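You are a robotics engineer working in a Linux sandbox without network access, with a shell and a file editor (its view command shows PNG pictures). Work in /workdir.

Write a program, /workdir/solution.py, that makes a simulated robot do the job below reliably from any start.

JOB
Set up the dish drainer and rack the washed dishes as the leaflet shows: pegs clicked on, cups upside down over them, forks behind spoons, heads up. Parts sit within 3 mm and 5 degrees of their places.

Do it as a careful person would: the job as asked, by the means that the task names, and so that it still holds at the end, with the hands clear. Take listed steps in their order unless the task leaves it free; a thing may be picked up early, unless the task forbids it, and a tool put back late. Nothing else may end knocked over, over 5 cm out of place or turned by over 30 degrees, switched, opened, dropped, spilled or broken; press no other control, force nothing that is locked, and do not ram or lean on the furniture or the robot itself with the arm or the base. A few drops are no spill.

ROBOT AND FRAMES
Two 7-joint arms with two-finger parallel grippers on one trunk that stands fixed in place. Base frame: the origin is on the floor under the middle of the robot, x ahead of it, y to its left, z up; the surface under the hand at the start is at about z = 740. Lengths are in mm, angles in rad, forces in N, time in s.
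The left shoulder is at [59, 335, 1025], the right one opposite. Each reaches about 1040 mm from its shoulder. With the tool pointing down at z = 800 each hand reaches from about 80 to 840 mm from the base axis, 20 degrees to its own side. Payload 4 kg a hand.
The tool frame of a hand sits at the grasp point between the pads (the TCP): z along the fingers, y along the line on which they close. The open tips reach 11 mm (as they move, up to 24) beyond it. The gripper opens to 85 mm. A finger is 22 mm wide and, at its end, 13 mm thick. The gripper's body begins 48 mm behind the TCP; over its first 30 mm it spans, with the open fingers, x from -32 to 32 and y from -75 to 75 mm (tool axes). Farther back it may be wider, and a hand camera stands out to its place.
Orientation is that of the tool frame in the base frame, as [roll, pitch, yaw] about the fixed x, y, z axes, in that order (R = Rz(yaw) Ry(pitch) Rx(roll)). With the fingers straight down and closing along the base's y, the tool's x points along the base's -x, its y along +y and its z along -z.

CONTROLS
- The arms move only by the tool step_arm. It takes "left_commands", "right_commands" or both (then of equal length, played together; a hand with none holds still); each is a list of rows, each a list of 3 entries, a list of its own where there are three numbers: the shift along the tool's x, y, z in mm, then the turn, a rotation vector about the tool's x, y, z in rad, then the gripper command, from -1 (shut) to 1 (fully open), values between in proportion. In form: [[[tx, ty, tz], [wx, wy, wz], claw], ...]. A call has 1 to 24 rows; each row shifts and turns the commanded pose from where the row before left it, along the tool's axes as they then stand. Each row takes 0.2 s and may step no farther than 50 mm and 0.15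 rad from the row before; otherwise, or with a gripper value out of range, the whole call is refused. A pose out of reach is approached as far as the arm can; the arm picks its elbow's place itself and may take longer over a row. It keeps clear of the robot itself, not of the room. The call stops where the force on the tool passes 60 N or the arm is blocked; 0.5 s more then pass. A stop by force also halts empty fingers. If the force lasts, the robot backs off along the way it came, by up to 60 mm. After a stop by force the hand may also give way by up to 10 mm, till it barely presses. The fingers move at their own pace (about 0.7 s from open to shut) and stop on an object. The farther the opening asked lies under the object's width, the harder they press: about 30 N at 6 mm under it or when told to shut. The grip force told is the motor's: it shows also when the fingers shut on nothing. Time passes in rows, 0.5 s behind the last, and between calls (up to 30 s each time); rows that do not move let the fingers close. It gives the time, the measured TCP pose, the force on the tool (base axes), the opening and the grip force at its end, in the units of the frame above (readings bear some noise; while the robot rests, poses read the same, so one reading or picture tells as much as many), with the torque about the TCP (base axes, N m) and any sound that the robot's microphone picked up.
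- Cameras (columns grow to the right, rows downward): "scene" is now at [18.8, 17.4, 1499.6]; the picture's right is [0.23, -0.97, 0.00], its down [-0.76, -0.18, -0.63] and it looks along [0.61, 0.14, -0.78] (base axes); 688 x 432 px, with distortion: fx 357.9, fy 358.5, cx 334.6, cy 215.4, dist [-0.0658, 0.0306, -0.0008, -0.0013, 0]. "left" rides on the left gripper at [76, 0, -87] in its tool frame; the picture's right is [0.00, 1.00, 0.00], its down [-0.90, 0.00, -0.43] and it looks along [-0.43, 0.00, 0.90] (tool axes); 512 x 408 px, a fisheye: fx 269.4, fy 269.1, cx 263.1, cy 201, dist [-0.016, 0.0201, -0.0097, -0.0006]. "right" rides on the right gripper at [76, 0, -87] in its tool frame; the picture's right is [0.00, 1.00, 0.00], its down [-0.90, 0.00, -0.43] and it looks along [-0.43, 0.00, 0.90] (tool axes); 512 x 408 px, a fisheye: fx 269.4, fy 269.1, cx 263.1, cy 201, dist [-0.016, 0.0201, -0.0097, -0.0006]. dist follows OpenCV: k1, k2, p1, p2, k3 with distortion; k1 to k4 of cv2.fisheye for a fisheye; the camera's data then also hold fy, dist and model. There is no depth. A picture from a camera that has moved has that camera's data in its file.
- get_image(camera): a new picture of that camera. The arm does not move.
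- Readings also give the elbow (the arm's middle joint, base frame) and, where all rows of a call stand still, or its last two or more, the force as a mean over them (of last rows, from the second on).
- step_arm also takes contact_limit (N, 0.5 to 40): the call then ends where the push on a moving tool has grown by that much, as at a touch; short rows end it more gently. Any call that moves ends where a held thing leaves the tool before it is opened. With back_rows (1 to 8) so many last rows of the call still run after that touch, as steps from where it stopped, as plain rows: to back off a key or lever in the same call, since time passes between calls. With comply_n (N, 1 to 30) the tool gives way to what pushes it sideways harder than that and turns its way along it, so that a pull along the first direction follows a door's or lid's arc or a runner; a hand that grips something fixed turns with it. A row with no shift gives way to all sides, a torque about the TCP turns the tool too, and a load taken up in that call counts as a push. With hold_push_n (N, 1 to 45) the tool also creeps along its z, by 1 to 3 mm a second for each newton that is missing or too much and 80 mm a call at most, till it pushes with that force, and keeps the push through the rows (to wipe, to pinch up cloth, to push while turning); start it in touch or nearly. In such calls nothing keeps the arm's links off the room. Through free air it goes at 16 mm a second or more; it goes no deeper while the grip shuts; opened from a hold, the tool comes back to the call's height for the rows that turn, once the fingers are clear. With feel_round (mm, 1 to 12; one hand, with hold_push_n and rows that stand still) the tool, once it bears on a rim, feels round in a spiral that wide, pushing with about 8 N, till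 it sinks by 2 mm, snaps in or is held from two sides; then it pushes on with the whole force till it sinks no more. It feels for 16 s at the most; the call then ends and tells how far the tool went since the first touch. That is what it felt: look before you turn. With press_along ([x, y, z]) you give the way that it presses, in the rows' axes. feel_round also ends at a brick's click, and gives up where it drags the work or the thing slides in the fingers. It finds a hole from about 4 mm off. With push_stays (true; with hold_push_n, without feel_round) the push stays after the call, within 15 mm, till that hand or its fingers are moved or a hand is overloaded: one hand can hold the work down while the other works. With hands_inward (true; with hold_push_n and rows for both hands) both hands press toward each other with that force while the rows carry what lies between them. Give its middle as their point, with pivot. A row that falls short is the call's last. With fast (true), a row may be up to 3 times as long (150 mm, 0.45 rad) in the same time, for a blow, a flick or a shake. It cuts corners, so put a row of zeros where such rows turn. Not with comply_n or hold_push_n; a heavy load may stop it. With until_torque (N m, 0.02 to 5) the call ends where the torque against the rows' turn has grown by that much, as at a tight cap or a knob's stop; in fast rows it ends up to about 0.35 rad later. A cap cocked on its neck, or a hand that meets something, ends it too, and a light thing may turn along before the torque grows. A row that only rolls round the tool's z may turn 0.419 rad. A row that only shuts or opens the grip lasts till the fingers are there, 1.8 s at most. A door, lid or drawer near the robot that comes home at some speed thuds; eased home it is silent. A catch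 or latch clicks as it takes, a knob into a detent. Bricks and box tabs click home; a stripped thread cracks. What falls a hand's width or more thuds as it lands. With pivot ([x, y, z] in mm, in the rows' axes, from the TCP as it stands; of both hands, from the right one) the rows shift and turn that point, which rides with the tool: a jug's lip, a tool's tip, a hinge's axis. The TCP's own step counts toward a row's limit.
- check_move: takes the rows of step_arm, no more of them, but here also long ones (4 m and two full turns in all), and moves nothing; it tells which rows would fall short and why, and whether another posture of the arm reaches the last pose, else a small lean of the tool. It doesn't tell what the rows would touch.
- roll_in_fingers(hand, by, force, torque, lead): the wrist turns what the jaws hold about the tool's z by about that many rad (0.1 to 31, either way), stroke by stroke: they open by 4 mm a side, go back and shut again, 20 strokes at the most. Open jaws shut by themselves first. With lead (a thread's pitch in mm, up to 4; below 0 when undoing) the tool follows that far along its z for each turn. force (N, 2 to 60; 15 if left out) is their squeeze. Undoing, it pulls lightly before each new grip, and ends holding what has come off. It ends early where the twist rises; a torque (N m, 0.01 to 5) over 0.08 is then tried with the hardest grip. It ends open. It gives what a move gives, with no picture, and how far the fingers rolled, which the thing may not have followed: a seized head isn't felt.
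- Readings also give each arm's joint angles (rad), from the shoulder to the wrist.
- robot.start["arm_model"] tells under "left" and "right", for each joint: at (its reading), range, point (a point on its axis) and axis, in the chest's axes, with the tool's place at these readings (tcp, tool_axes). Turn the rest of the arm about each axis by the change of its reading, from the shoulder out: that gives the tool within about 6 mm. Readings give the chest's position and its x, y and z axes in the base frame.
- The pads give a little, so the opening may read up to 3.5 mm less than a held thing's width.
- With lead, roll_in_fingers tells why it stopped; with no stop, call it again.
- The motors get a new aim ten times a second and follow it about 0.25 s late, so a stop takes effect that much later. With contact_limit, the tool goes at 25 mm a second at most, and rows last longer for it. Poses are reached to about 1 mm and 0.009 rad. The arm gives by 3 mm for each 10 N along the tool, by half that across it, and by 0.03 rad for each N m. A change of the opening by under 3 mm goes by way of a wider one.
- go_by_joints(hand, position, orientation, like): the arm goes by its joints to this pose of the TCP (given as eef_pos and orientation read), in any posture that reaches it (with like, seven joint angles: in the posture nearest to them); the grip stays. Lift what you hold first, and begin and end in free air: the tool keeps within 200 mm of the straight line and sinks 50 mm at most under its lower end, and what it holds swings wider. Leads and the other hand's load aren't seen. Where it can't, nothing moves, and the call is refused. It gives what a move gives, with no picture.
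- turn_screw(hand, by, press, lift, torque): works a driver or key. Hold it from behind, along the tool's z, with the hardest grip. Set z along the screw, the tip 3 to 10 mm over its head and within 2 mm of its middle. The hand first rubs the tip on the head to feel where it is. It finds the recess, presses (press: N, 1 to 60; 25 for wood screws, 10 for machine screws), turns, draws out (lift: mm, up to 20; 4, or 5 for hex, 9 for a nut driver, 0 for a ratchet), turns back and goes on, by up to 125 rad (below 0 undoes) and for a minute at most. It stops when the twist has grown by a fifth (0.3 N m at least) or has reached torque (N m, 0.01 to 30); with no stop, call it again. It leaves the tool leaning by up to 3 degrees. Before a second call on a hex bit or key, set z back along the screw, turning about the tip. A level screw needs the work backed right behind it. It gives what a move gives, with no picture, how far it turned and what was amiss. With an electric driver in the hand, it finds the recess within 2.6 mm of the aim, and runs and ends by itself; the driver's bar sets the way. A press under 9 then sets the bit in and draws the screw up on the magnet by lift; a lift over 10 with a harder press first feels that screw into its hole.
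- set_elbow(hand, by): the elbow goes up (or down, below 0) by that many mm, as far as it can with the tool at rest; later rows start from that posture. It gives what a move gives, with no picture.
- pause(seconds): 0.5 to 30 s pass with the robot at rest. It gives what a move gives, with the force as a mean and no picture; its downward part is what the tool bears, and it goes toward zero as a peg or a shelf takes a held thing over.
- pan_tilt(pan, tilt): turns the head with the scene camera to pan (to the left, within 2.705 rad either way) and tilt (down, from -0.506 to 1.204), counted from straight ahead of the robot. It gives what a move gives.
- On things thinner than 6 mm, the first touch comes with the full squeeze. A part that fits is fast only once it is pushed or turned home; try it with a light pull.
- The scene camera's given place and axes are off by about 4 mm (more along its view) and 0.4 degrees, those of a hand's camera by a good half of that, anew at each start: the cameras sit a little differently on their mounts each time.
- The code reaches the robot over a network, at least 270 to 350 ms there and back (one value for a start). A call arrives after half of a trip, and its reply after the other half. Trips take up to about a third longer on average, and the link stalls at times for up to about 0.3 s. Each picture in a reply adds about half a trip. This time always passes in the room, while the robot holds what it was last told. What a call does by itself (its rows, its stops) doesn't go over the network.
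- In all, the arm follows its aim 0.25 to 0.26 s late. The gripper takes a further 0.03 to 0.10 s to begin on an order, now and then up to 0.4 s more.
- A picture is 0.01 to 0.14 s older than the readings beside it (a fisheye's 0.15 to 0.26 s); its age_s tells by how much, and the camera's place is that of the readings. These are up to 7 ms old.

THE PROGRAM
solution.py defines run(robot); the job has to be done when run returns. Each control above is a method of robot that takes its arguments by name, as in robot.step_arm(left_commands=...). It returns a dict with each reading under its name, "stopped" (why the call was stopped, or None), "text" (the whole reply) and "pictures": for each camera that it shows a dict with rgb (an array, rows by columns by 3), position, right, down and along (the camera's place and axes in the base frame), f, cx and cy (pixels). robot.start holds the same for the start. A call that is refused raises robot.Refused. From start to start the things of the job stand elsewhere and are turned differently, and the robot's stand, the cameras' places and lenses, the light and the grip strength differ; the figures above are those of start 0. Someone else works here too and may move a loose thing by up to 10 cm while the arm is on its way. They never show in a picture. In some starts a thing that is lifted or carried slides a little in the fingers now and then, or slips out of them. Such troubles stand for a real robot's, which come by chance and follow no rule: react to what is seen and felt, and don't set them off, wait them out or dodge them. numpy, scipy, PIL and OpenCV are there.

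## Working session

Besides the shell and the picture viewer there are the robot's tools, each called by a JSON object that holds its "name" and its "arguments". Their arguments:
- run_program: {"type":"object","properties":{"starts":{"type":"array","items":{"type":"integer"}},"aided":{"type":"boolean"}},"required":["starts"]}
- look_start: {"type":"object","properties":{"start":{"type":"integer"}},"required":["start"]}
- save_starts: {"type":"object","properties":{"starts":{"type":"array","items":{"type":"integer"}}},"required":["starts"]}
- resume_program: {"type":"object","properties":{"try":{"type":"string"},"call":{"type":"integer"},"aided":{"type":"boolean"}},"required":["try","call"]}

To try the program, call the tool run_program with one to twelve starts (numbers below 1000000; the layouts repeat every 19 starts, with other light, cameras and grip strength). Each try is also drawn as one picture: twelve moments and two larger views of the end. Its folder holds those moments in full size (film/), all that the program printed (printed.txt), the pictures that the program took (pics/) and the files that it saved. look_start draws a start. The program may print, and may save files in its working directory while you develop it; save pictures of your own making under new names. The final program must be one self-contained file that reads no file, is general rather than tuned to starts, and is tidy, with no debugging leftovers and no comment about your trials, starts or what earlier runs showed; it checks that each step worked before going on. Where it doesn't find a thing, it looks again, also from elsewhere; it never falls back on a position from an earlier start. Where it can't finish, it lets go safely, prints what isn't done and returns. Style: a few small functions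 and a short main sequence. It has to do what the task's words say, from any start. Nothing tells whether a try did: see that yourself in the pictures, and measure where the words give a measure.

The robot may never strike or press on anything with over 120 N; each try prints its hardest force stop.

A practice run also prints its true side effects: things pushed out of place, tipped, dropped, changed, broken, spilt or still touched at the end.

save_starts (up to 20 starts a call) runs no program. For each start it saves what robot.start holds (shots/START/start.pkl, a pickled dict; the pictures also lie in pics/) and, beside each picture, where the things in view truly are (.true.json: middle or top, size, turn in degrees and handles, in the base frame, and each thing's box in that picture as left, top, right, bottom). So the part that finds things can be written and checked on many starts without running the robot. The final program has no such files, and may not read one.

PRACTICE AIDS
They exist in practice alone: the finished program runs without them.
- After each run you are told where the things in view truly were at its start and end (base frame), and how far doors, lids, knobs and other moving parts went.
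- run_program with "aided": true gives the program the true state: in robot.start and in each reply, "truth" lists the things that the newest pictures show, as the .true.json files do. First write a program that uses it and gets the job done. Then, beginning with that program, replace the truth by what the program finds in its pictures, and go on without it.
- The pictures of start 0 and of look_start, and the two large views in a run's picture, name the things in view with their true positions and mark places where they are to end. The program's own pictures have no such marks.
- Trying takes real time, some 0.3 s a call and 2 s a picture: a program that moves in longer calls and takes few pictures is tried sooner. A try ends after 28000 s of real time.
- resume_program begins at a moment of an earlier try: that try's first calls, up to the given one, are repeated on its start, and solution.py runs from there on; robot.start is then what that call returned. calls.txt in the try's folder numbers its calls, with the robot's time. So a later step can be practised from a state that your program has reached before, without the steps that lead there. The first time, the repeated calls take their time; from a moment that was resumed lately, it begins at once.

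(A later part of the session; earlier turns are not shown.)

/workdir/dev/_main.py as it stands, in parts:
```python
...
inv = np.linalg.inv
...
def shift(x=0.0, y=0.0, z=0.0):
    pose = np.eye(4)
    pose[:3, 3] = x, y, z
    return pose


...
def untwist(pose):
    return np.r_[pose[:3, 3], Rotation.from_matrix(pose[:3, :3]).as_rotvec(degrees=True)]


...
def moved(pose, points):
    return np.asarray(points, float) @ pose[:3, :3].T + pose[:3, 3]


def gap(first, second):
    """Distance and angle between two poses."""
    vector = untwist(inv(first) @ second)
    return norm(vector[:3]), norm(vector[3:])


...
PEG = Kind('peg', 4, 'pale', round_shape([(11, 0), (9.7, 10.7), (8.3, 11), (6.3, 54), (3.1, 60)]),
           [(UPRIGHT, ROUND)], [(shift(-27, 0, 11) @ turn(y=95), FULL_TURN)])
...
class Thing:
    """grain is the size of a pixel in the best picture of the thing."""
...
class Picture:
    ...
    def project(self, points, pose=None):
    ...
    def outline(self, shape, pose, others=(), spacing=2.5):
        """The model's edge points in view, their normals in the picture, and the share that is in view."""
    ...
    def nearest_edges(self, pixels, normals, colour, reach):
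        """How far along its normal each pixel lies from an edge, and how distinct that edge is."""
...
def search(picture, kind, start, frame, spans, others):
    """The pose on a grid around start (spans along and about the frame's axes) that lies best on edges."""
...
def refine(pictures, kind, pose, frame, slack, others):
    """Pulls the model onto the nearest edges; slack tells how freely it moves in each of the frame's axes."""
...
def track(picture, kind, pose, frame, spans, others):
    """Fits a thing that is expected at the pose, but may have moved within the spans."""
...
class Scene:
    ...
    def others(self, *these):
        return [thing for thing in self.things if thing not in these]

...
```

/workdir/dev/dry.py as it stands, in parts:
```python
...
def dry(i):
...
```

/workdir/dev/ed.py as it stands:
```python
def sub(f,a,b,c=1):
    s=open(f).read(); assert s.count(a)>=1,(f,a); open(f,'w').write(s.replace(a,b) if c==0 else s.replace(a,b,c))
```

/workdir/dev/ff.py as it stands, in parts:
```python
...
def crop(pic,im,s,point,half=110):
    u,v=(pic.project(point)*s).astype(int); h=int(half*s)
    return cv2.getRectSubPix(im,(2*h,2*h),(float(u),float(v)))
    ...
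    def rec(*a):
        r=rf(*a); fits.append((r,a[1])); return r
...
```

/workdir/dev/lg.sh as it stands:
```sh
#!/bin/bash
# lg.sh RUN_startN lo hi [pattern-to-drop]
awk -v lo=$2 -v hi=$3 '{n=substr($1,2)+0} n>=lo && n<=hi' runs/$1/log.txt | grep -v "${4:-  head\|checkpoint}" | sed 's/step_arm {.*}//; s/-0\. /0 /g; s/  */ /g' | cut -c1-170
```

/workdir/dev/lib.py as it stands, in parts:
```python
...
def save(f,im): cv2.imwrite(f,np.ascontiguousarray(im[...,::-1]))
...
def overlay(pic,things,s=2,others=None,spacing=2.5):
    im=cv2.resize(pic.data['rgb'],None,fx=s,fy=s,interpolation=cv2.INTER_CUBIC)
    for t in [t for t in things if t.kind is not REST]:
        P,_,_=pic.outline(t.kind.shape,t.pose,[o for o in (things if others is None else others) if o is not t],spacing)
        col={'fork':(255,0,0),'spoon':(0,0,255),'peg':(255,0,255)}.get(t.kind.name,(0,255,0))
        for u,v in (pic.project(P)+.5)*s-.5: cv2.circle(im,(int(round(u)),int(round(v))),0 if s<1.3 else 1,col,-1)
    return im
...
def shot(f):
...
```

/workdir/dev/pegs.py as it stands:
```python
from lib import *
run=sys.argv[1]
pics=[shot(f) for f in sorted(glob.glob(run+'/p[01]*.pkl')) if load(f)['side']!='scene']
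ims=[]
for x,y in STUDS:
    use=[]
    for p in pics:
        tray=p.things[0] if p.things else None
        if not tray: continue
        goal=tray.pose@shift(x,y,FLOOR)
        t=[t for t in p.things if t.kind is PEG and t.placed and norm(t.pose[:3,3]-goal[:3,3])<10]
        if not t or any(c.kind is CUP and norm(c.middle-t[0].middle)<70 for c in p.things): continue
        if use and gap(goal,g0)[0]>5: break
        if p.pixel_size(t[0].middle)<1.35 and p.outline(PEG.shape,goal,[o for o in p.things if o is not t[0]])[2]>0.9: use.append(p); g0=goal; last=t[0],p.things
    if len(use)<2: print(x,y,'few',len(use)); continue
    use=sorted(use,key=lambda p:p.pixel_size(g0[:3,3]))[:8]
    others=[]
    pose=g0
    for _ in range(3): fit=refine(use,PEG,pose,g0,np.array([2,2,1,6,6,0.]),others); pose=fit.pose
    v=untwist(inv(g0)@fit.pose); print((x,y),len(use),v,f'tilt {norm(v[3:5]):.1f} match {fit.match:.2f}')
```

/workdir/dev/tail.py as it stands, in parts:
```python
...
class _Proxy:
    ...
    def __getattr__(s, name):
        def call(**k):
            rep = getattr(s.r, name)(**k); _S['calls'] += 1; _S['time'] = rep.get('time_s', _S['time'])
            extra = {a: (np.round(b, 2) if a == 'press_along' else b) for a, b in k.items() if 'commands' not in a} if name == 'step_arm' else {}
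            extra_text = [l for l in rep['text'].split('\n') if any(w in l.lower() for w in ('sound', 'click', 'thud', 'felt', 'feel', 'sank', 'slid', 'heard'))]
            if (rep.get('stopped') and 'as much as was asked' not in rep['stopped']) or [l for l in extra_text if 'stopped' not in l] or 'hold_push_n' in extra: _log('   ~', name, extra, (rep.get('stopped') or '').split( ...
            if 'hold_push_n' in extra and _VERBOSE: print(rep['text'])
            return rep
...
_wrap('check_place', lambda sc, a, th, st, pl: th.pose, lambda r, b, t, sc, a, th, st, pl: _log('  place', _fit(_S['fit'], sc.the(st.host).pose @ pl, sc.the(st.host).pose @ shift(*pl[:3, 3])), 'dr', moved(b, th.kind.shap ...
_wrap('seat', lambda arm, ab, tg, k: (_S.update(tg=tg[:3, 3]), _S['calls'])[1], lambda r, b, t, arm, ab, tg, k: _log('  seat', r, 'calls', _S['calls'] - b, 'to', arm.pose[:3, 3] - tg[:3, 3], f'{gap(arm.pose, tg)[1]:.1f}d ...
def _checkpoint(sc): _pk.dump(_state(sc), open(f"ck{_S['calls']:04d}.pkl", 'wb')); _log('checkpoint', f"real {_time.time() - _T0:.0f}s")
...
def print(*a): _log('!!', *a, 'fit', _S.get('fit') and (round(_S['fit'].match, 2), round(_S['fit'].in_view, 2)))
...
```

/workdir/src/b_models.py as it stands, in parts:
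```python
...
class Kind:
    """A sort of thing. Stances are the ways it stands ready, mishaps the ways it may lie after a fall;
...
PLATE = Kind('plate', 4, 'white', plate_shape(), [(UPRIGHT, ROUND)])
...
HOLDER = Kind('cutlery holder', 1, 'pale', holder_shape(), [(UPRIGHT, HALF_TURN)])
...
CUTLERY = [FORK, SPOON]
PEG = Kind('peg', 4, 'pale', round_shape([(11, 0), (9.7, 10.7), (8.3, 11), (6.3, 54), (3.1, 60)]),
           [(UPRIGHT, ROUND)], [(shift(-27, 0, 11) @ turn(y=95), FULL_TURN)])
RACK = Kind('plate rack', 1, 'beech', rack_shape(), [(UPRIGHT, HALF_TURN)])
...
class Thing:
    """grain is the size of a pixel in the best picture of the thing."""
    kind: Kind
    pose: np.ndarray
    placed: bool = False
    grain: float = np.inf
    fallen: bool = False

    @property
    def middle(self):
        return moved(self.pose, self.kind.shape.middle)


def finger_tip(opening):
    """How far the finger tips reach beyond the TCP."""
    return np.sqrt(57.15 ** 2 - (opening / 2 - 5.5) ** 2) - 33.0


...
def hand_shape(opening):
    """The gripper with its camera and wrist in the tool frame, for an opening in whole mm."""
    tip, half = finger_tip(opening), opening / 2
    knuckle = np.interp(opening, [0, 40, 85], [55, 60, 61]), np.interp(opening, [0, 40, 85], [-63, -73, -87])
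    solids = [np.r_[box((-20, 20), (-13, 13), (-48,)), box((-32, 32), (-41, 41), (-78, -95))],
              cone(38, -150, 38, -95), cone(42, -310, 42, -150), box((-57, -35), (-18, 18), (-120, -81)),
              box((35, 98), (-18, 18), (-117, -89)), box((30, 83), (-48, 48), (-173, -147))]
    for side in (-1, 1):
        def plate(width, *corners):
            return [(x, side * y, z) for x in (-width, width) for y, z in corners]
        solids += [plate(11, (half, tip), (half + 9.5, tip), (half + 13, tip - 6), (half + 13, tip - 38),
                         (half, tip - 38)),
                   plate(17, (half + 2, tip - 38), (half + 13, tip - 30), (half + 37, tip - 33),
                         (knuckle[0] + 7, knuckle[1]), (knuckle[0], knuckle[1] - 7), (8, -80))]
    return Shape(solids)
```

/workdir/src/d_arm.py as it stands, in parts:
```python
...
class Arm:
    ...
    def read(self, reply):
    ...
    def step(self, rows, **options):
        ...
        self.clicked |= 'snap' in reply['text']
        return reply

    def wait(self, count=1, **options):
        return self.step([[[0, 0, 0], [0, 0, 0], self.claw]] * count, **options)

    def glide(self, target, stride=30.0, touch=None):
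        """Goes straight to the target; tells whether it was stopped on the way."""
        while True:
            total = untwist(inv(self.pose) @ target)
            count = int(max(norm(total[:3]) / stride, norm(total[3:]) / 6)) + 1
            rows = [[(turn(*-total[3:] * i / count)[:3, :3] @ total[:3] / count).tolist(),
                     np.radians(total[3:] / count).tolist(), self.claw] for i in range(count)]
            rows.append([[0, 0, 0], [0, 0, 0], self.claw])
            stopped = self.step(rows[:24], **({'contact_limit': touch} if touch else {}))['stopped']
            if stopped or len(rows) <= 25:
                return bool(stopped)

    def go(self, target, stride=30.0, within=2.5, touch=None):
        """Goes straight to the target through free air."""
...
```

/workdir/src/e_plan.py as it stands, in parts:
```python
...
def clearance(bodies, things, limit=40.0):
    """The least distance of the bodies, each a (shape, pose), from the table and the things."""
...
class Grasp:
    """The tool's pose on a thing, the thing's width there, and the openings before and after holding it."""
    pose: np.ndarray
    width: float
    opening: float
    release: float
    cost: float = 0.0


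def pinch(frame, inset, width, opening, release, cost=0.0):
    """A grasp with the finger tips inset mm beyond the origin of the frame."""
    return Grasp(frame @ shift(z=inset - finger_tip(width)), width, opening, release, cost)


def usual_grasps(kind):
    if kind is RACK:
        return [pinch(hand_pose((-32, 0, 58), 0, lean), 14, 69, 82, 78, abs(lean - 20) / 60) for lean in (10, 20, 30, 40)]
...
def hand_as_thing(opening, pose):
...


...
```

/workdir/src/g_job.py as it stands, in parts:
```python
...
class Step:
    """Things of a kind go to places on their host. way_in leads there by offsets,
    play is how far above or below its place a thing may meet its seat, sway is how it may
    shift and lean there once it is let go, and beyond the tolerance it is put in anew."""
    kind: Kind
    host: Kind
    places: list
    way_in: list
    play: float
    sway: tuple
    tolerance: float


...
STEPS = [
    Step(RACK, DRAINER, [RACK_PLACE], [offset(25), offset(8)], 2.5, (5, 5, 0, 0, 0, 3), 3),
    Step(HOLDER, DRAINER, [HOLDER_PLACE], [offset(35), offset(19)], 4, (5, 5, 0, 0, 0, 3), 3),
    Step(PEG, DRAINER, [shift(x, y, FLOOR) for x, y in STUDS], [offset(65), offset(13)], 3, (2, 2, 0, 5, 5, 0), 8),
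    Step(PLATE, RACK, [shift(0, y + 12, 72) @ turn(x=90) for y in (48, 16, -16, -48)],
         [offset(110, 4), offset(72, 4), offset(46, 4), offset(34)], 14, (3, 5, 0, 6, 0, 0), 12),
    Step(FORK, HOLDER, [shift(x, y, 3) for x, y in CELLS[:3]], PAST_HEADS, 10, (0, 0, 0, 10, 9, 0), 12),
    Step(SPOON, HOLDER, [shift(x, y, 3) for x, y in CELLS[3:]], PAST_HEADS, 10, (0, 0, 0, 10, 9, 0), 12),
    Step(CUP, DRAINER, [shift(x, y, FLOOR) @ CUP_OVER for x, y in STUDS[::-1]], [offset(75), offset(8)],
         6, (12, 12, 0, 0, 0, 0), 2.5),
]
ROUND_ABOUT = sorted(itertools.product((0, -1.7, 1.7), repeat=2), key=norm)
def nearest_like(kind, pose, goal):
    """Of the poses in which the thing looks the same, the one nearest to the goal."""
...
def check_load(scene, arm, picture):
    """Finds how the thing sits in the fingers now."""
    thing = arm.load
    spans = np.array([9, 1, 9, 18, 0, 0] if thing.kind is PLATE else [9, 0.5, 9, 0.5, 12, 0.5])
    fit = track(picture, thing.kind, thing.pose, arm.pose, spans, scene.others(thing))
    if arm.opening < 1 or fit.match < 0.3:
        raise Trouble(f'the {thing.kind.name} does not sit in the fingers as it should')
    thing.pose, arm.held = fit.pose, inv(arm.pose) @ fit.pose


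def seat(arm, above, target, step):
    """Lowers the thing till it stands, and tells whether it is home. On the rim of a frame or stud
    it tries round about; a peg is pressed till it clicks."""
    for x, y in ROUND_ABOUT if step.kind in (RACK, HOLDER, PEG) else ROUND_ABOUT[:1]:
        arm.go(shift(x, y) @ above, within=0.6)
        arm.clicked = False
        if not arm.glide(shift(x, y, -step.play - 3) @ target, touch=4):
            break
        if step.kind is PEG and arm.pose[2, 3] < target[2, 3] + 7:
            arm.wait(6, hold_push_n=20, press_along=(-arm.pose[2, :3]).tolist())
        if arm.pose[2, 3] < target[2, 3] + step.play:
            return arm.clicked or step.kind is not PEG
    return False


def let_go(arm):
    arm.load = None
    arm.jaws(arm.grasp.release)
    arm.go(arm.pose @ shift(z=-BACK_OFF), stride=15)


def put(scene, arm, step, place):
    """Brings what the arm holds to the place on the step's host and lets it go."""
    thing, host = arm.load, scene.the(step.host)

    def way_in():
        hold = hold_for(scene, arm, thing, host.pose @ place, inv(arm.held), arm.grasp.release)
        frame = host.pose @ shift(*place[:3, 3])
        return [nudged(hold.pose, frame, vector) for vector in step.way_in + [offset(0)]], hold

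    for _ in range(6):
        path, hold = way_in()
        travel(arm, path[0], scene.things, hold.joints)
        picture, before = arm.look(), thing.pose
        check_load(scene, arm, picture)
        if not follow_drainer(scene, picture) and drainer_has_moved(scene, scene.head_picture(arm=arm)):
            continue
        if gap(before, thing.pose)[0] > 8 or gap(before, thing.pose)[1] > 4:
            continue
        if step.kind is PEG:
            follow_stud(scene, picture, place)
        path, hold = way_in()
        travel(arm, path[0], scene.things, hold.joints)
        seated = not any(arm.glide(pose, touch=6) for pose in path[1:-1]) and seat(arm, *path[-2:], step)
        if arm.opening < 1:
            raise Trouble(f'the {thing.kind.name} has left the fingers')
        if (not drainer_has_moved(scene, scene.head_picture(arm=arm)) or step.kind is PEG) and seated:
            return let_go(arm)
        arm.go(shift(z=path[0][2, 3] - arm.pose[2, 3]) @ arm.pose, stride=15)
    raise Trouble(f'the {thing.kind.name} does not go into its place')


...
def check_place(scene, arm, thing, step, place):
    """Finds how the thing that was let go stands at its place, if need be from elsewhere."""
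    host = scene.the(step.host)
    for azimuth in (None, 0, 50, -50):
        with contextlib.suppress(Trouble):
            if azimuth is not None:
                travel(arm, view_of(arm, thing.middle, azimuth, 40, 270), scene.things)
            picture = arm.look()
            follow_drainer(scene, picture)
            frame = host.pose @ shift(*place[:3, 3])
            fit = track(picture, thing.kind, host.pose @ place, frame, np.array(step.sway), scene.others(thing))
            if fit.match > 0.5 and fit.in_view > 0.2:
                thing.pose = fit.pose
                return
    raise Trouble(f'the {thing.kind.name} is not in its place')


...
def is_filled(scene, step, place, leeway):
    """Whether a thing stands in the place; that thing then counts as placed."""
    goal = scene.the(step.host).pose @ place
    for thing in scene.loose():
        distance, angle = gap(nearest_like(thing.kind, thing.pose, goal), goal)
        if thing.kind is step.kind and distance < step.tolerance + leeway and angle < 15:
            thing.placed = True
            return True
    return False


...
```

```bash
cd /workdir && dev/lg.sh 027_start0 50 275 '  head\|checkpoint\|review'; python dev/pegs.py runs/027_start0;  python dev/pegs.py runs/027_start1
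```

```text
[59 194s] seat True calls 8 to [0.9 1.1 0.5] 0.4deg F [ 0.4 0.5 -0.2]
[63 198s] host [0 0. 0. 0. 0. 0.] match 0.93 view 0.79 now [736.7 194.3] -0.38 1s
[67 208s] host [ 0. 0. 0. 0 0 -0.] match 0.96 view 0.67 now [736.7 194.3] -0.38 1s
[67 208s] place [ 3.8 1.4 0. 0. 0 0.1] match 0.62 view 0.88 dr [-2.7 -0.3 0.7]
[67 208s] PLAN plate rack@[789. 269. 786.] left grasp 1 cost 0.2 None 0s
[73 221s] !! Trying again: things have changed round the plate rack. fit ((0.62), (0.88))
[73 221s] CLEAR [(None, 82.6, ([741.7, 270. , 850.3])), (None, 85.3, ([ 199.8, -560.1, 1079.7]))]
[86 270s] FALLEN plate rack near [790. 270. 786.] -> ('plate rack@[787. 269. 790.]', 'up', [0.1, -0.0, 1.0]) 14s
[86 270s] survey 23 41s
[86 270s] PLAN plate rack@[787. 269. 790.] left grasp 1 cost 0.1 None 0s
[96 303s] closed 69.9 of 69 slide [ 0.1 0. 0.1 0 -0.1 0 ] F [0.6 0.1 0.2]
[98 304s] load [ 0. 0 0. 0. 0. -0.] match 0.63 view 0.77 open 69.9
[100 307s] load [ 0. 0 0. 0. 0. -0.] match 0.69 view 0.77 open 69.9
[100 307s] host [0 0. 0. 0. 0 0.] match 0.89 view 0.59 now [736.7 194.3] -0.38 1s
[104 316s] seat True calls 2 to [0.2 0.5 0.7] 0.3deg F [ 0.4 -0.4 0.9]
[108 320s] host [-0.1 0.1 0 0. 0. 0. ] match 0.91 view 0.67 now [736.6 194.4] -0.38 1s
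[108 320s] place [0.3 0.7 0. 0. 0. 0.2] match 0.94 view 0.89 dr [0 -0.4 0.7]
[108 320s] PLAN cutlery holder@[ 830. -114. 779.] left grasp 7 cost 3.5 None 1s
[120 343s] closed 39.0 of 38 slide [ 0.8 0. -0.4 0. 0 0. ] F [ 0. -0.3 0.1]
[122 344s] load [0 0 0 0. 0 -0.] match 0.83 view 0.68 open 39.0
[126 352s] load [0 0 0. 0. 0 -0.] match 0.79 view 0.69 open 39.0
[126 352s] host [ 0.1 0 0. 0. 0. 0 ] match 0.88 view 0.57 now [736.7 194.4] -0.38 1s
[130 361s] seat True calls 2 to [-0.3 0.1 0.1] 0.4deg F [-0.7 -0.4 1.1]
[134 366s] host [ 0. 0. 0. 0. 0 0.] match 0.86 view 0.76 now [736.7 194.4] -0.38 1s
[134 366s] place [-0.6 0.4 0 0 0. 0. ] match 0.96 view 0.79 dr [ 0.6 -0.2 0.2]
[134 366s] PLAN peg@[531. 171. 770.] left grasp 0 cost 0.3 None 9s
[148 397s] closed 14.5 of 14.5 slide [-0.4 0. 0.6 0. -0.2 0 ] F [ 0.5 -0.2 0.3]
[150 399s] load [ 0.1 0 0. 0. 0.1 0. ] match 0.89 view 0.29 open 14.5
[155 408s] load [ 0. 0 0. 0. 0. 0.] match 0.73 view 0.29 open 14.5
[155 408s] host [ 0.1 0.1 0. 0 0. 0. ] match 0.85 view 0.81 now [736.8 194.4] -0.38 1s
[155 408s] stud [-0.4 0.4]
[161 421s] touch left at [671.5 315.8 801. ] rel [ 0.2 -0.2 -11.3 -0.1 0 -0.2] F [ 1.1 -0.3 -2. ] open 14.5
[162 423s] ~ ['heard: snap'] (([ 1.2, 0.2, -0.1]), ([-5.5, 0.4, 20. ]))
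[162 423s] seat True calls 5 to [ 1. 0.2 -0.4] 0.5deg F [-5.5 0.4 20. ]
[168 430s] host [ 0.1 0 0. 0. 0. 0 ] match 0.79 view 0.67 now [736.5 194.8] -0.38 1s
[168 430s] place [ 0. 0 0. 0. 0. 0.] match 0.68 view 1.00 dr [ 1.1 0.2 -0.4]
[168 430s] PLAN peg@[587. 91. 770.] left grasp 0 cost 0.3 None 8s
[179 456s] closed 14.3 of 14.5 slide [-0.1 0. 0.7 0 -0.2 0. ] F [-0.5 -0.5 0. ]
[181 458s] load [ 0. 0 0. 0. 0.1 0. ] match 0.90 view 0.30 open 14.3
[184 465s] ~ stopped in row 3 (left hand): the held thing left the tool [] (([ -1.2, -81.5, 64.9]), ([-1.1, 0.4, -0.4]))
[184 465s] STOP left at [670.1 234. 860.3] rel [-1.3 0.8 0.5 -0.1 0.2 -0.2] F [-1.1 0.4 -0.4] open 0.0
[184 465s] !! Trying again: the left hand was stopped on its way. fit ((0.9), (0.3))
[184 465s] CLEAR [('peg', 0.0, ([670.1, 234. , 860.3])), (None, 85.3, ([ 200. , -560.1, 1079.7]))]
[196 502s] FALLEN peg near [670. 234. 843.] -> ('peg@[672. 236. 787.]', 'up', [-0.03, 0.0, 1.0]) 10s
[196 502s] survey 23 33s
[196 502s] PLAN peg@[672. 236. 787.] left grasp 0 cost 0.3 None 4s
[207 532s] closed 14.5 of 14.5 slide [-0.5 0. 0.8 0. 0 0. ] F [-0.7 -0.8 0. ]
[209 534s] load [ 0.1 0. 0.1 0 0.1 0 ] match 0.84 view 0.29 open 14.5
[211 537s] load [ 0.1 0. 0.1 0 0.1 0. ] match 0.85 view 0.30 open 14.5
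[211 537s] host [ 0.2 0 0. 0. 0. 0 ] match 0.69 view 0.58 now [736.6 194.8] -0.4 2s
[211 537s] stud [ 0.8 -0.5]
[215 548s] touch left at [672.1 234.5 802.2] rel [ 0.2 0. -12.1 0. 0.1 0.2] F [ 0.5 -0.1 -2.9] open 14.5
[216 550s] ~ ['heard: snap'] (([ 1.5, -0.5, 1.4]), ([-5.2, 0.4, 21. ]))
[216 550s] seat True calls 3 to [ 1.4 -0.5 1.1] 0.5deg F [-5.2 0.4 21. ]
[222 558s] host [-0.1 0 0. 0. 0. 0. ] match 0.76 view 0.52 now [737.3 194.3] -0.39 3s
[222 558s] place [-0.8 0.3 0. 0.3 3.1 0. ] match 0.86 view 0.83 dr [ 0.8 -0.7 1.1]
[222 558s] PLAN peg@[524. 55. 770.] left grasp 0 cost 0.3 None 4s
[234 584s] closed 14.5 of 14.5 slide [-0.5 0. -0.8 0. -0.3 0. ] F [-0.5 0.8 0.2]
[236 586s] load [ 0. 0 0. 0. 0. 0.] match 0.94 view 0.27 open 14.5
[240 593s] load [0 0 0. 0. 0 0.] match 0.94 view 0.27 open 14.5
[240 593s] host [-0.1 0 0 0. 0 0. ] match 0.85 view 0.75 now [737.2 194.3] -0.39 2s
[240 593s] stud [-0.1 0. ]
[246 606s] touch left at [670.9 154.5 799.1] rel [ -0.2 0.2 -10.8 0.1 0.2 0. ] F [ 0.7 -0.2 -3.5] open 14.5
[247 608s] ~ ['heard: snap'] (([ 1.7, -0.8, 0.8]), ([-5.8, 1.1, 19.9]))
[247 608s] seat True calls 5 to [ 1.5 -0.8 0.5] 0.6deg F [-5.8 1.1 19.9]
[253 617s] host [-0.1 0. 0. 0 0. 0. ] match 0.83 view 0.64 now [737. 194.4] -0.39 2s
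[253 617s] place [-1. 0.9 0. 1.8 3.7 0 ] match 0.91 view 0.81 dr [ 0.8 -0.9 0.6]
[253 617s] PLAN peg@[556. 4. 770.] left grasp 0 cost 0.5 None 4s
[264 645s] closed 14.2 of 14.5 slide [ 0.3 0. -0.2 0 -0.5 0 ] F [0.3 0.7 0.5]
[266 646s] load [-0.6 0 1.6 0. 1. 0. ] match 0.94 view 0.30 open 14.2
[270 657s] load [0 0 0 0. 0. -0.] match 0.86 view 0.30 open 14.2
[270 657s] host [ 0. 0 0. 0 0 0.] match 0.92 view 0.15 now [737.1 194.3] -0.38 2s
[270 657s] stud [ 0.2 -0.3]
(-66.0, 120) 6 [-0.36  1.14  0.44 -0.07  1.3   0.  ] tilt 1.3 match 0.81
(-66.0, 40) 5 [-0.26  0.8   1.29  1.97  2.85 -0.01] tilt 3.5 match 0.76
(-66.0, -40) 2 [-0.34  0.65 -0.03  1.97  3.1   0.  ] tilt 3.7 match 0.81
-66.0 -120 few 0
(-66.0, 120) 8 [ 0.19  0.48  1.08  0.87  1.1  -0.  ] tilt 1.4 match 0.77
(-66.0, 40) 8 [0.05 0.7  1.24 0.85 2.24 0.  ] tilt 2.4 match 0.77
(-66.0, -40) 8 [0.54 0.41 1.6  0.95 1.03 0.  ] tilt 1.4 match 0.80
-66.0 -120 few 0
```

```bash
cd /workdir && dev/lg.sh 027_start0 38 59; cat > /tmp/pg.py <<'E'
import sys; sys.path.insert(0,'dev')
from lib import *
from ff import crop
ims=[]
for c in (145,149,153,155,211,215,217,251):
    p=shot(f'runs/027_start1/p{c:04d}.pkl'); t=p.load; oth=[o for o in p.things if o is not t]
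    fr=p.rec['tool']; spans=np.array([9,.5,9,.5,12,.5])
    st=refine([p],PEG,t.pose,fr,spans/40,oth); sl=refine([p],PEG,search(p,PEG,t.pose,fr,spans*(spans>1),oth),fr,spans/3,oth)
    print(c,st.match,st.in_view,sl.match,sl.in_view,untwist(inv(fr)@sl.pose@inv(t.pose)@fr))
    c0=moved(t.pose,(0,0,25))
    ims.append(np.vstack([cv2.resize(crop(p,im,3,c0,75),(195,195)) for im in (overlay(p,[],3),overlay(p,[Thing(PEG,st.pose)],3,oth,4),overlay(p,[Thing(PEG,sl.pose)],3,oth,4))]))
save('out/a.png',np.hstack(ims))
E
python /tmp/pg.py; python -c "
from PIL import Image
im=Image.open('/workdir/runs/027_start0/film.png'); print(im.size); im.crop((0,600,1280,1000)).save('/workdir/out/b.png')"
```

```text
[39 159s] review plate:0.2 peg:0.2 plate:0.3
[43 167s] closed 70.0 of 69 slide [-0.3 0. 0.8 0. -0.2 0. ] F [ 0.1 -0.1 2.6]
[45 168s] load [ 0.1 0 0. 0. 0. 0 ] match 0.72 view 0.77 open 70.0
[49 177s] load [ 0. 0 0. 0. 0. -0.] match 0.74 view 0.77 open 70.0
[49 177s] host [ 0. 0.1 0. 0. 0 0. ] match 0.85 view 0.60 now [736.7 194.2] -0.38 1s
[59 194s] seat True calls 8 to [0.9 1.1 0.5] 0.4deg F [ 0.4 0.5 -0.2]
145 0.8680056497145738 0.3081761006289308 0.8956079071349635 0.30434782608695654 [-0.04  0.08  0.47 -0.04  0.12  0.  ]
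149 0.4638114931284512 0.3081761006289308 0.7644604612465521 0.2088607594936709 [ -2.06   0.07   0.46   0.01 -10.61  -0.  ]
153 0.6639752376887227 0.2138364779874214 0.9313445327847841 0.2962962962962963 [ 2.81  0.05 -1.47 -0.04 10.19 -0.  ]
155 0.5536947900716608 0.30864197530864196 0.7563700646537692 0.21518987341772153 [ -3.12   0.08   0.84   0.01 -10.03  -0.  ]
211 0.8602293536935092 0.3076923076923077 0.9454180172048742 0.3026315789473684 [-2.66  0.06  2.07 -0.05  2.26 -0.  ]
215 0.5307576146645229 0.3076923076923077 0.9113580455554416 0.2129032258064516 [ -1.6    0.07  -0.64   0.   -10.51  -0.  ]
217 0.8645963660429538 0.2129032258064516 0.937976887292139 0.3081761006289308 [ 3.26  0.06 -1.66 -0.03  9.81 -0.  ]
251 0.0030053522072651397 0.1935483870967742 0.26849926121644957 0.2620689655172414 [ 9.73  0.01  9.52 -0.   -5.11  0.  ]
(1280, 1000)
```

View /workdir/out/a.png

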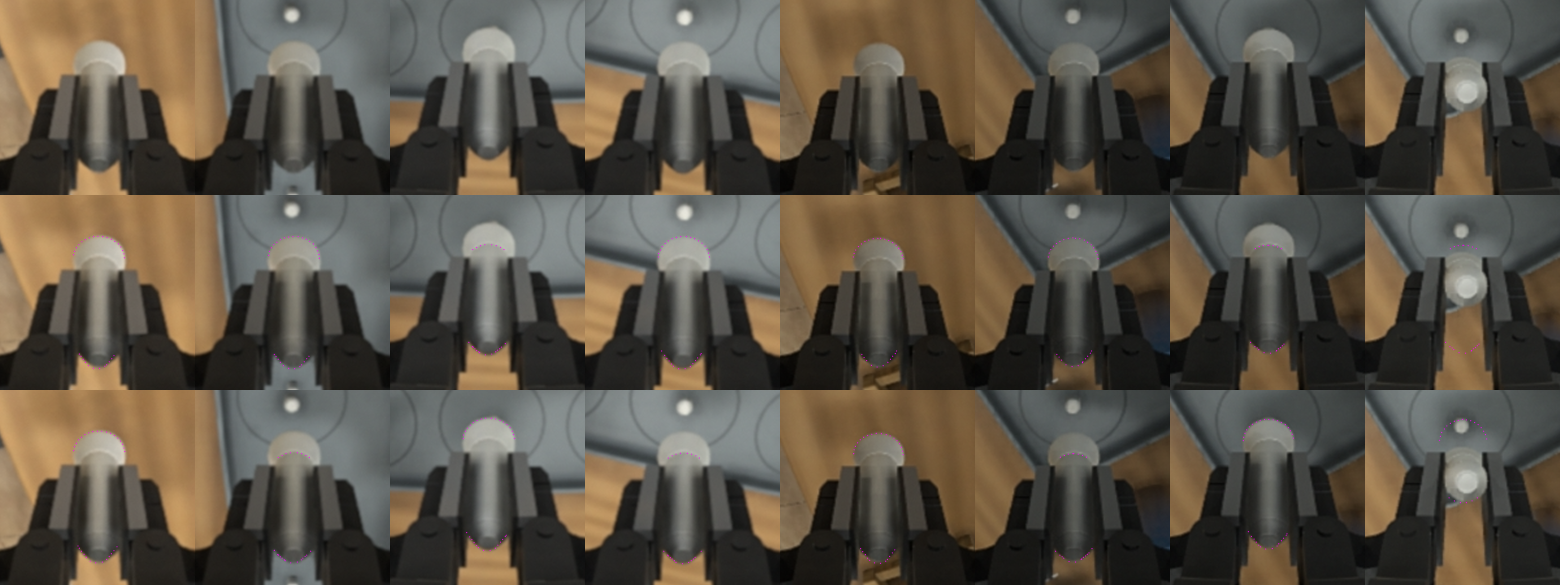

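View /workdir/out/b.png

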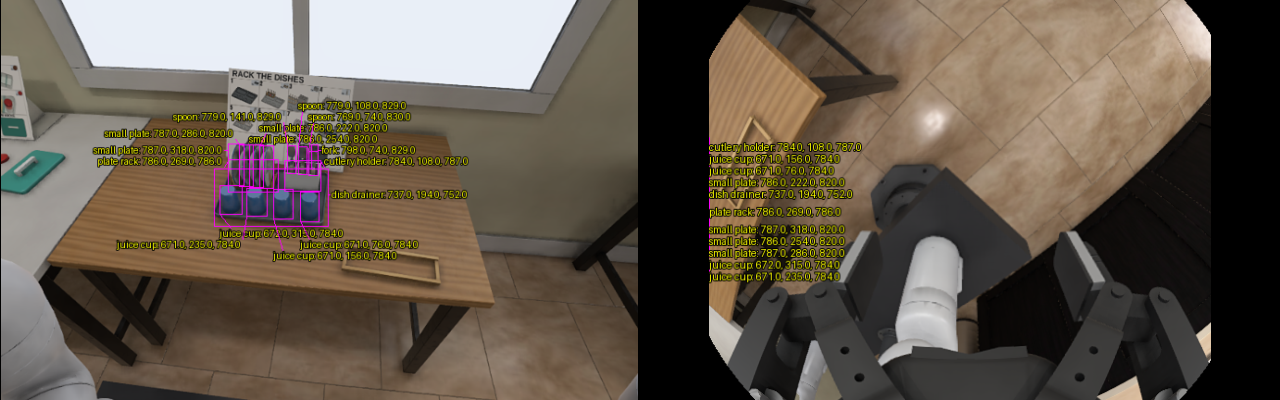

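```bash
cd /workdir && grep -n 'best_hold\|hold_for\|hand_as_thing\|hand_shape' src/*.py dev/tail.py dev/dry.py | cut -c1-190; cat dev/dry.py | head -95
```

```text
src/b_models.py:141:def hand_shape(opening):
src/d_arm.py:48:        return hand_shape(int(np.clip(round(self.opening), 0, 85)))
src/e_plan.py:163:def best_hold(arm, kind, pose, grip, opening, things, lift=70.0, least=0.5):
src/e_plan.py:179:            room = min(room, clearance([(hand_shape(opening), tool)], things, room))
src/e_plan.py:199:def hand_as_thing(opening, pose):
src/e_plan.py:200:    return Thing(Kind('hand', 0, '', hand_shape(round(opening)), []), pose)
src/e_plan.py:205:    costs = {(arm, grasp): best_hold(arm, kind, pose, grasp.pose, grasp.opening if taking else grasp.release, things).cost
src/e_plan.py:224:            give = best_hold(giver, thing.kind, stop, first.pose, first.release, things, 0, 15) if cost < best.cost else Hold()
src/e_plan.py:226:                others = things + [hand_as_thing(first.release, give.pose)]
src/e_plan.py:227:                cost += (give.cost + best_hold(taker, thing.kind, stop, second.pose, second.opening, others, 0).cost) / 3
src/g_job.py:45:def hold_for(scene, arm, thing, pose, grip, opening, extra=(), lift=70.0):
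src/g_job.py:46:    hold = best_hold(arm, thing.kind, pose, grip, opening, scene.others(thing) + list(extra), lift)
src/g_job.py:79:    hold = hold_for(scene, arm, thing, thing.pose, grasp.pose, grasp.opening)
src/g_job.py:84:    hold = hold_for(scene, arm, thing, thing.pose, grasp.pose, grasp.opening)
src/g_job.py:130:        hold = hold_for(scene, arm, thing, host.pose @ place, inv(arm.held), arm.grasp.release)
src/g_job.py:160:        hold = hold_for(scene, arm, thing, stop, inv(arm.held), arm.grasp.release)
src/g_job.py:170:    give = hold_for(scene, giver, thing, stop, inv(giver.held), giver.grasp.release, lift=0)
src/g_job.py:173:    hand = hand_as_thing(giver.grasp.release, giver.pose)
src/g_job.py:174:    hold = hold_for(scene, taker, thing, thing.pose, grasp.pose, grasp.opening, [hand], lift=0)
src/g_job.py:242:                if best_hold(arm, thing.kind, stop, inv(arm.held), arm.grasp.release, others).cost < 10:
"""Kinematic dry run: python dev/dry.py 0 1 2 ..."""
from lib import *
import _main as M, traceback, os
V=os.environ.get('V')
def layout(i):
    f=f'out/layout{i}.pkl'
    if os.path.exists(f): return [Thing(KINDS[n],p,pl) for n,p,pl in load(f)]
    T=[]; st=load(f'shots/{i}/start.pkl'); cut=[]
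    for t in truth(i):
        x,y,z=t['centre']; n=t['name']; b=shift(x,y,TABLE)
        if n=='dish drainer': T.insert(0,Thing(DRAINER,b@turn(z=(t['yaw']+180)%180-90),True))
        elif n=='plate rack': T.append(Thing(RACK,b@turn(z=t['yaw']+90)))
        elif n=='cutlery holder': T.append(Thing(HOLDER,b@turn(z=t['yaw']+90)))
        elif n=='small plate': T.append(Thing(PLATE,b))
        elif n=='juice cup': T.append(Thing(CUP,b@CUP.stances[t['tilt']>90][0]))
        elif n in('fork','spoon'): cut.append(Thing(KINDS[n],b@turn(z=t['yaw']-90)@ON_REST))
    cut.sort(key=lambda t:-t.middle[1])
    if len(cut)==5: cut.append(Thing(SPOON,shift(*cut[4].middle-cut[3].middle)@cut[4].pose))
    T+=cut; p=Picture(st['pictures']['scene'],camera_pose(st['pictures']['scene']))
    T.append(Thing(LEAFLET,find_leaflet(p,T[0]).pose,True))
    find_things(p,[[PEG]],T)
    pickle.dump([(t.kind.name,t.pose,t.placed) for t in T],open(f,'wb')); return T
class Sim:
    class Refused(Exception): pass
    def __init__(s,i):
        s.start=load(f'shots/{i}/start.pkl'); s.r={k:v for k,v in s.start.items() if k!='pictures'}; s.r.update(stopped=None,text='snap'); s.t=0; s.low=99; s.cross=0
    def set(s,a,pose,j):
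        s.r[a.side+'_eef_pos']=pose[:3,3]; s.r[a.side+'_orientation']=Rotation.from_matrix(pose[:3,:3]).as_euler('xyz'); s.r[a.side+'_joint angles']=j
    def step_arm(s,**k):
        a=s.sc.arms['right_commands' in k]; pose=a.pose; j=a.joints
        for t,w,c in k[a.side+'_commands']:
            s.t+=.2
            if any(t) or any(w):
                new=pose@twist([*t,*np.degrees(w)]); J,_=a.postures(new)
                ok=((J>JOINT_LOW-[1,0,1,0,1,0,1])&(J<JOINT_HIGH+[1,0,1,0,1,0,1])).all(1)
                d=np.where(ok,np.abs((J-j+np.pi)%(2*np.pi)-np.pi).sum(1),99)
                if d.min()>2.5: print('   fell short',a.side,new[:3,3],d.min(),j); break
                pose,j=new,J[d.argmin()]
        s.set(a,pose,j); s.r[a.side+'_opening']=(c+1)*42.5 if c>-1 else s.width; s.t+=1; return dict(s.r)
    def go_by_joints(s,hand,position,orientation,like):
        a=s.sc.arms[hand=='right']; pose=shift(*position); pose[:3,:3]=Rotation.from_euler('xyz',orientation).as_matrix()
        s.t+=np.abs(np.array(like)-a.joints).max()/.3+1; s.cross+=like[5]*a.joints[5]<0; s.set(a,pose,np.array(like)); return dict(s.r)
def patch():
    M.Arm.look=lambda s:None
    M.inspect=M.drainer_has_moved=M.Scene.head_picture=lambda *a,**k:None
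    M.follow_drainer=lambda *a:True
    M.recover=lambda sc:setattr(sc.handled,'pose',STOP[0])
    def cl(sc,arm,p):
        if arm.load.kind is PLATE and not getattr(arm.load,'tilted',0):
            side=np.sign(arm.held[1,2]); f=shift(z=18); arm.held=f@turn(x=11*side)@inv(f)@arm.held; arm.load.tilted=1; arm.load.pose=arm.pose@arm.held
    M.check_load=cl
    def cp(sc,a,t,st,pl): t.pose=sc.the(st.host).pose@pl; return 0
    M.check_place=cp
    co=M.close_on
    def c2(arm,t,g,tg): arm.robot.width=g.width; t.tilted=0; co(arm,t,g,tg)
    M.close_on=c2
    def st(arm,ab,t,step): arm.go(t); return True
    M.seat=st
    pf=M.plan_for
    def p2(*a):
        r=pf(*a)
        if not r: return r
        STOP[0]=r.stop; LOG.append(f"{r.thing.kind.name[-4:]}:{r.arm.side[0]}{gi(r.thing.kind,r.grasp)}{'>%d'%gi(r.thing.kind,r.taker[1]) if r.taker else '+' if r.stop is not None else ''}={r.cost:.0f}"); return r
    M.plan_for=p2
LOG=[]; STOP=[None]
def gi(k,g): return next(i for i,h in enumerate(grasps_of(k,True)) if np.allclose(h.pose,g.pose))
def dry(i):
    sim=Sim(i); sc=sim.sc=Scene(sim); sc.things=layout(i); sc.things.append(cutlery_rest(sc.things)); sc.spots=table_spots(sc.things); t0=time.time(); LOG.clear(); fails=[]
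    park(sc,*sc.arms)
    for step in STEPS:
        for place in step.places:
            loose=[t for t in sc.loose() if t.kind is step.kind]
            if not loose: sc.things.append(Thing(step.kind,sc.the(step.host).pose@place,True)); continue
            if os.environ.get('K') and step.kind.name not in os.environ['K'].split(','): loose[0].pose,loose[0].placed=sc.the(step.host).pose@place,True; continue
            try:
                for _ in range(3):
                    M.deliver(sc,step,place)
                    if M.is_filled(sc,step,place,0): break
                else: raise Trouble('stopovers')
            except Trouble as e:
                fails.append(f"{step.kind.name}[{[p is place for p in step.places].index(True)}] {e} in {[f.name for f in traceback.extract_tb(e.__traceback__)[2:]]}")
                pickle.dump(dict(things=[(t.kind.name,t.pose,t.placed) for t in sc.things],arms=[(a.pose,a.joints,a.opening,a.load and sc.things.index(a.load),a.held) for a in sc.arms]),open(f'out/fail{i}_{len(fails)}.pkl','wb'))
                t=next((a.load for a in sc.arms if a.load),loose[0])
                for a in sc.arms:
                    a.load=None; pose=hand_pose((200,560*a.outward,TABLE+340),45*a.outward,0); sim.set(a,pose,a.posture([pose],weight=0)[0]); a.read(sim.r)
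                t.pose,t.placed=sc.the(step.host).pose@place,True
    print(f'== {i} tray {sc.things[0].middle[:2].round()} {heading(sc.things[0].pose):.0f} sim {sim.t:.0f}s cross {sim.cross} real {time.time()-t0:.0f}s', ' '.join(LOG) if V else '', *['\n     FAIL '+f for f in fails],flush=True)
if __name__=='__main__':
    patch()
    for i in sys.argv[1:]: dry(int(i))
```

```bash
cd /workdir && cat > /tmp/e.py <<'E'
import sys; sys.path.insert(0,'dev')
from ed import sub
sub('src/b_models.py','''def hand_shape(opening):
    """The gripper with its camera and wrist in the tool frame, for an opening in whole mm."""
    tip, half = finger_tip(opening), opening / 2
    knuckle = np.interp(opening, [0, 40, 85], [55, 60, 61]), np.interp(opening, [0, 40, 85], [-63, -73, -87])
''','''def hand_shape(*openings):
    """The gripper with its camera and wrist in the tool frame, with fingers at each of the openings."""
''')
sub('src/b_models.py','''    for side in (-1, 1):
        def plate(''','''    for opening, side in itertools.product(openings, (-1, 1)):
        tip, half = finger_tip(opening), opening / 2
        knuckle = np.interp(opening, [0, 40, 85], [55, 60, 61]), np.interp(opening, [0, 40, 85], [-63, -73, -87])

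        def plate(''')
sub('src/b_models.py','(6.3, 54), (3.1, 60)]),','(6.3, 54), (3.1, 60)], [(9.7, 10.7)]),')
sub('src/e_plan.py','''    release: float
    cost: float = 0.0
''','''    release: float
    cost: float = 0.0

    @property
    def taking(self):
        return hand_shape(self.opening, self.width)

    @property
    def leaving(self):
        return hand_shape(self.release, self.width)
''')
sub('src/e_plan.py','grip, opening, things, lift=70.0','grip, hand, things, lift=70.0')
sub('src/e_plan.py','clearance([(hand_shape(opening), tool)]','clearance([(hand, tool)]')
sub('src/e_plan.py','''def hand_as_thing(opening, pose):
    return Thing(Kind('hand', 0, '', hand_shape(round(opening)), []), pose)''','''def hand_as_thing(shape, pose):
    return Thing(Kind('hand', 0, '', shape, []), pose)''')
sub('src/e_plan.py','grasp.opening if taking else grasp.release','grasp.taking if taking else grasp.leaving')
sub('src/e_plan.py','first.release','first.leaving',0)
sub('src/e_plan.py','second.opening','second.taking')
sub('src/g_job.py','grip, opening, extra=()','grip, hand, extra=()')
sub('src/g_job.py','grip, opening, scene.others','grip, hand, scene.others')
sub('src/g_job.py','grasp.pose, grasp.opening','grasp.pose, grasp.taking',0)
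sub('src/g_job.py','held), arm.grasp.release','held), arm.grasp.leaving',0)
sub('src/g_job.py','giver.grasp.release','giver.grasp.leaving',0)
sub('src/g_job.py','''    spans = np.array([9, 1, 9, 18, 0, 0] if thing.kind is PLATE else [9, 0.5, 9, 0.5, 12, 0.5])
    fit = track(picture, thing.kind, thing.pose, arm.pose, spans, scene.others(thing))
    if arm.opening < 1 or fit.match < 0.3:''','''    spans = np.array([9, 1, 9, 18, 0, 0] if thing.kind is PLATE else [9, 0.5, 9, 0.5, 12, 0.5])
    fit = track(picture, thing.kind, thing.pose, arm.pose, spans, scene.others(thing))
    if fit.match < 0.45:
        fit = track(picture, thing.kind, thing.pose, arm.pose, spans * (1.7, 1, 1.7, 1.5, 3, 1), scene.others(thing))
    if arm.opening < 1 or fit.match < 0.3:''')
s=open('src/g_job.py').read()
a=s.index('def seat('); b=s.index('def let_go')
s=s[:a]+'''def press_home(arm, target):
    """Presses a peg down in small steps, steering it to stay over its stud, till it clicks."""
    for _ in range(12):
        if arm.clicked or arm.force[2] > 22:
            break
        x, y, _ = (target - arm.pose)[:3, 3] / 2
        arm.step([[((x, y, -1.2) @ arm.pose[:3, :3]).tolist(), [0, 0, 0], arm.claw], arm.still])


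def seat(arm, above, target, step, attempt):
    """Lowers the thing till it stands, and tells whether it is home.
    On the rim of a frame or stud, later attempts try round about."""
    for x, y in ROUND_ABOUT[:1 + 4 * attempt * (step.kind in (RACK, HOLDER, PEG))]:
        arm.go(shift(x, y) @ above, within=0.6)
        arm.clicked = False
        if not arm.glide(shift(x, y, -step.play - 3) @ target, touch=4):
            break
        if step.kind is PEG and arm.pose[2, 3] < target[2, 3] + 7.5:
            press_home(arm, shift(x, y) @ target)
            return arm.clicked
        if arm.pose[2, 3] < target[2, 3] + step.play:
            return True
    return False


'''+s[b:]
open('src/g_job.py','w').write(s)
sub('src/g_job.py','''    for _ in range(6):
        path, hold = way_in()''','''    attempts = itertools.count()
    for _ in range(7):
        path, hold = way_in()''')
sub('src/g_job.py','seat(arm, *path[-2:], step)','seat(arm, *path[-2:], step, next(attempts))')
sub('src/d_arm.py','''    def wait(self, count=1, **options):
        return self.step([[[0, 0, 0], [0, 0, 0], self.claw]] * count, **options)
''','''    @property
    def still(self):
        return [[0, 0, 0], [0, 0, 0], self.claw]

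    def wait(self, count=1):
        self.step([self.still] * count)
''')
sub('src/d_arm.py','rows.append([[0, 0, 0], [0, 0, 0], self.claw])','rows.append(self.still)')
# place checks
sub('src/g_job.py','''beyond the tolerance it is put in anew."""''','''beyond the tolerance (mm, degrees) it is put in anew."""''')
sub('src/g_job.py','    tolerance: float','    tolerance: tuple')
sub('src/g_job.py','2.5, (5, 5, 0, 0, 0, 3), 3),','2.5, (5, 5, 0, 0, 0, 3), (2.8, 2.5)),')
sub('src/g_job.py','4, (5, 5, 0, 0, 0, 3), 3),','4, (5, 5, 0, 0, 0, 3), (2.8, 2.5)),')
sub('src/g_job.py','(2, 2, 0, 5, 5, 0), 8),','(2, 2, 0, 5, 5, 0), (5, 15)),')
sub('src/g_job.py','(3, 5, 0, 6, 0, 0), 12),','(3, 5, 0, 6, 0, 0), (9, 12)),')
sub('src/g_job.py','(0, 0, 0, 10, 9, 0), 12),','(0, 0, 0, 10, 9, 0), (9, 15)),',0)
sub('src/g_job.py','(12, 12, 0, 0, 0, 0), 2.5),','(12, 12, 0, 0, 0, 0), (2.5, 4)),')
sub('src/g_job.py','''        distance, angle = gap(nearest_like(thing.kind, thing.pose, goal), goal)
        if thing.kind is step.kind and distance < step.tolerance + leeway and angle < 15:''','''        miss = gap(nearest_like(thing.kind, thing.pose, goal), goal)
        if thing.kind is step.kind and (np.subtract(miss, step.tolerance) < leeway).all():''')
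sub('src/g_job.py','if fit.match > 0.5 and fit.in_view > 0.2:','if fit.match > (0.72 if step.kind in (RACK, HOLDER) else 0.5) and fit.in_view > 0.2:')
sub('dev/tail.py',"lambda arm, ab, tg, k: (","lambda arm, ab, tg, k, n: (")
sub('dev/tail.py',"lambda r, b, t, arm, ab, tg, k: _log","lambda r, b, t, arm, ab, tg, k, n: _log")
sub('dev/tail.py',"or 'hold_push_n' in extra: _log","or __import__('sys')._getframe(2).f_code.co_name == 'press_home': _log")
sub('dev/dry.py','def st(arm,ab,t,step)','def st(arm,ab,t,step,n)')
sub('dev/dry.py','M.inspect=M.drainer','M.follow_stud=M.inspect=M.drainer')
E
python /tmp/e.py; python /tmp/pg.py; grep -h ' place ' runs/02[0-7]*/log.txt | wc -l; (V=1 python dev/dry.py 0 > /tmp/d1.txt 2>&1 & sleep 2; V=1 python dev/dry.py 7 > /tmp/d2.txt 2>&1; wait); cat /tmp/d1.txt /tmp/d2.txt
```

```text
145 0.6740881127604683 0.32323232323232326 0.6691286840835345 0.32989690721649484 [-1.22  0.05  1.72 -0.03  1.01 -0.  ]
149 0.36844658088627213 0.32323232323232326 0.5418260829599619 0.23076923076923078 [ -1.39   0.06  -0.28   0.01 -10.87  -0.  ]
153 0.49148057566940745 0.23316062176165803 0.6889285041154933 0.3197969543147208 [ 2.23  0.05 -1.04 -0.02 10.68 -0.  ]
155 0.4251593723647542 0.3282828282828283 0.5780760084636999 0.24352331606217617 [ -2.96   0.06   0.79   0.01 -10.12  -0.  ]
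211 0.6699881620851901 0.3229166666666667 0.7137537343975993 0.32275132275132273 [-1.35  0.05  0.77 -0.04  1.31 -0.  ]
215 0.4071305316460934 0.3229166666666667 0.6635998068040936 0.23809523809523808 [ -1.5    0.06  -0.72   0.   -10.52  -0.  ]
217 0.6398559347650175 0.23809523809523808 0.7212304940003723 0.31088082901554404 [ 2.48  0.04 -0.93 -0.03 10.42 -0.  ]
251 0.010968703598948758 0.21164021164021163 0.19709613917054183 0.2808988764044944 [ 9.36  0.    9.69 -0.   -6.82 -0.  ]
80
== 0 tray [737. 195.] -0 sim 847s cross 0 real 104s rack:l0=0 lder:l7=4 peg:l0=0 peg:l0=0 peg:l0=0 peg:l0=1 late:l1=3 late:l0=3 late:l0=3 late:l0=4 fork:r2=6 fork:r2=6 fork:r2=6 poon:r2=6 poon:r2=6 poon:r2=6 cup:r1=1 cup:r2=1 cup:r4>1=6 cup:r5>1=6
== 7 tray [491.  30.] -2 sim 978s cross 0 real 123s rack:l0=1 lder:r2=0 peg:l0=1 peg:l0=1 peg:r0=1 peg:r1=2 late:r1=3 late:l1=4 late:l1=4 late:l1=4 fork:r2=8 fork:r2=8 fork:r2=8 poon:r2=9 poon:r2=9 poon:r2=9 cup:r1=1 cup:r1=1 cup:r5>1=7 cup:r5>1=7
```

```bash
cd /workdir && cat > /tmp/pg2.py <<'E'
import sys; sys.path.insert(0,'dev')
from lib import *
from ff import crop
ims=[]
for f in ('027_start1/p0145','027_start1/p0149','027_start1/p0215','027_start0/p0155'):
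    p=shot(f'runs/{f}.pkl'); t=p.load; oth=[o for o in p.things if o is not t]
    P,N,_=p.outline(PEG.shape,t.pose,oth); px=p.project(P); off,st=p.nearest_edges(px,N,'pale',1.5)
    s=6; im=cv2.resize(p.data['rgb'],None,fx=s,fy=s,interpolation=cv2.INTER_CUBIC)
    for q,n,o,k in zip(px,N,off,st):
        a=(q+.5)*s-.5; b=a+n*o*s
        cv2.circle(im,tuple(a.round().astype(int).tolist()),2,(int(255*(1-k)),int(255*k),0),-1); cv2.line(im,tuple(a.round().astype(int).tolist()),tuple(b.round().astype(int).tolist()),(0,0,255),1)
    u,v=(p.project(moved(t.pose,(0,0,30)))*s).astype(int)
    ims.append(im[v-380:v+380,u-190:u+190])
save('out/a.png',np.hstack(ims))
E
python /tmp/pg2.py
```

```text
(no output)
```

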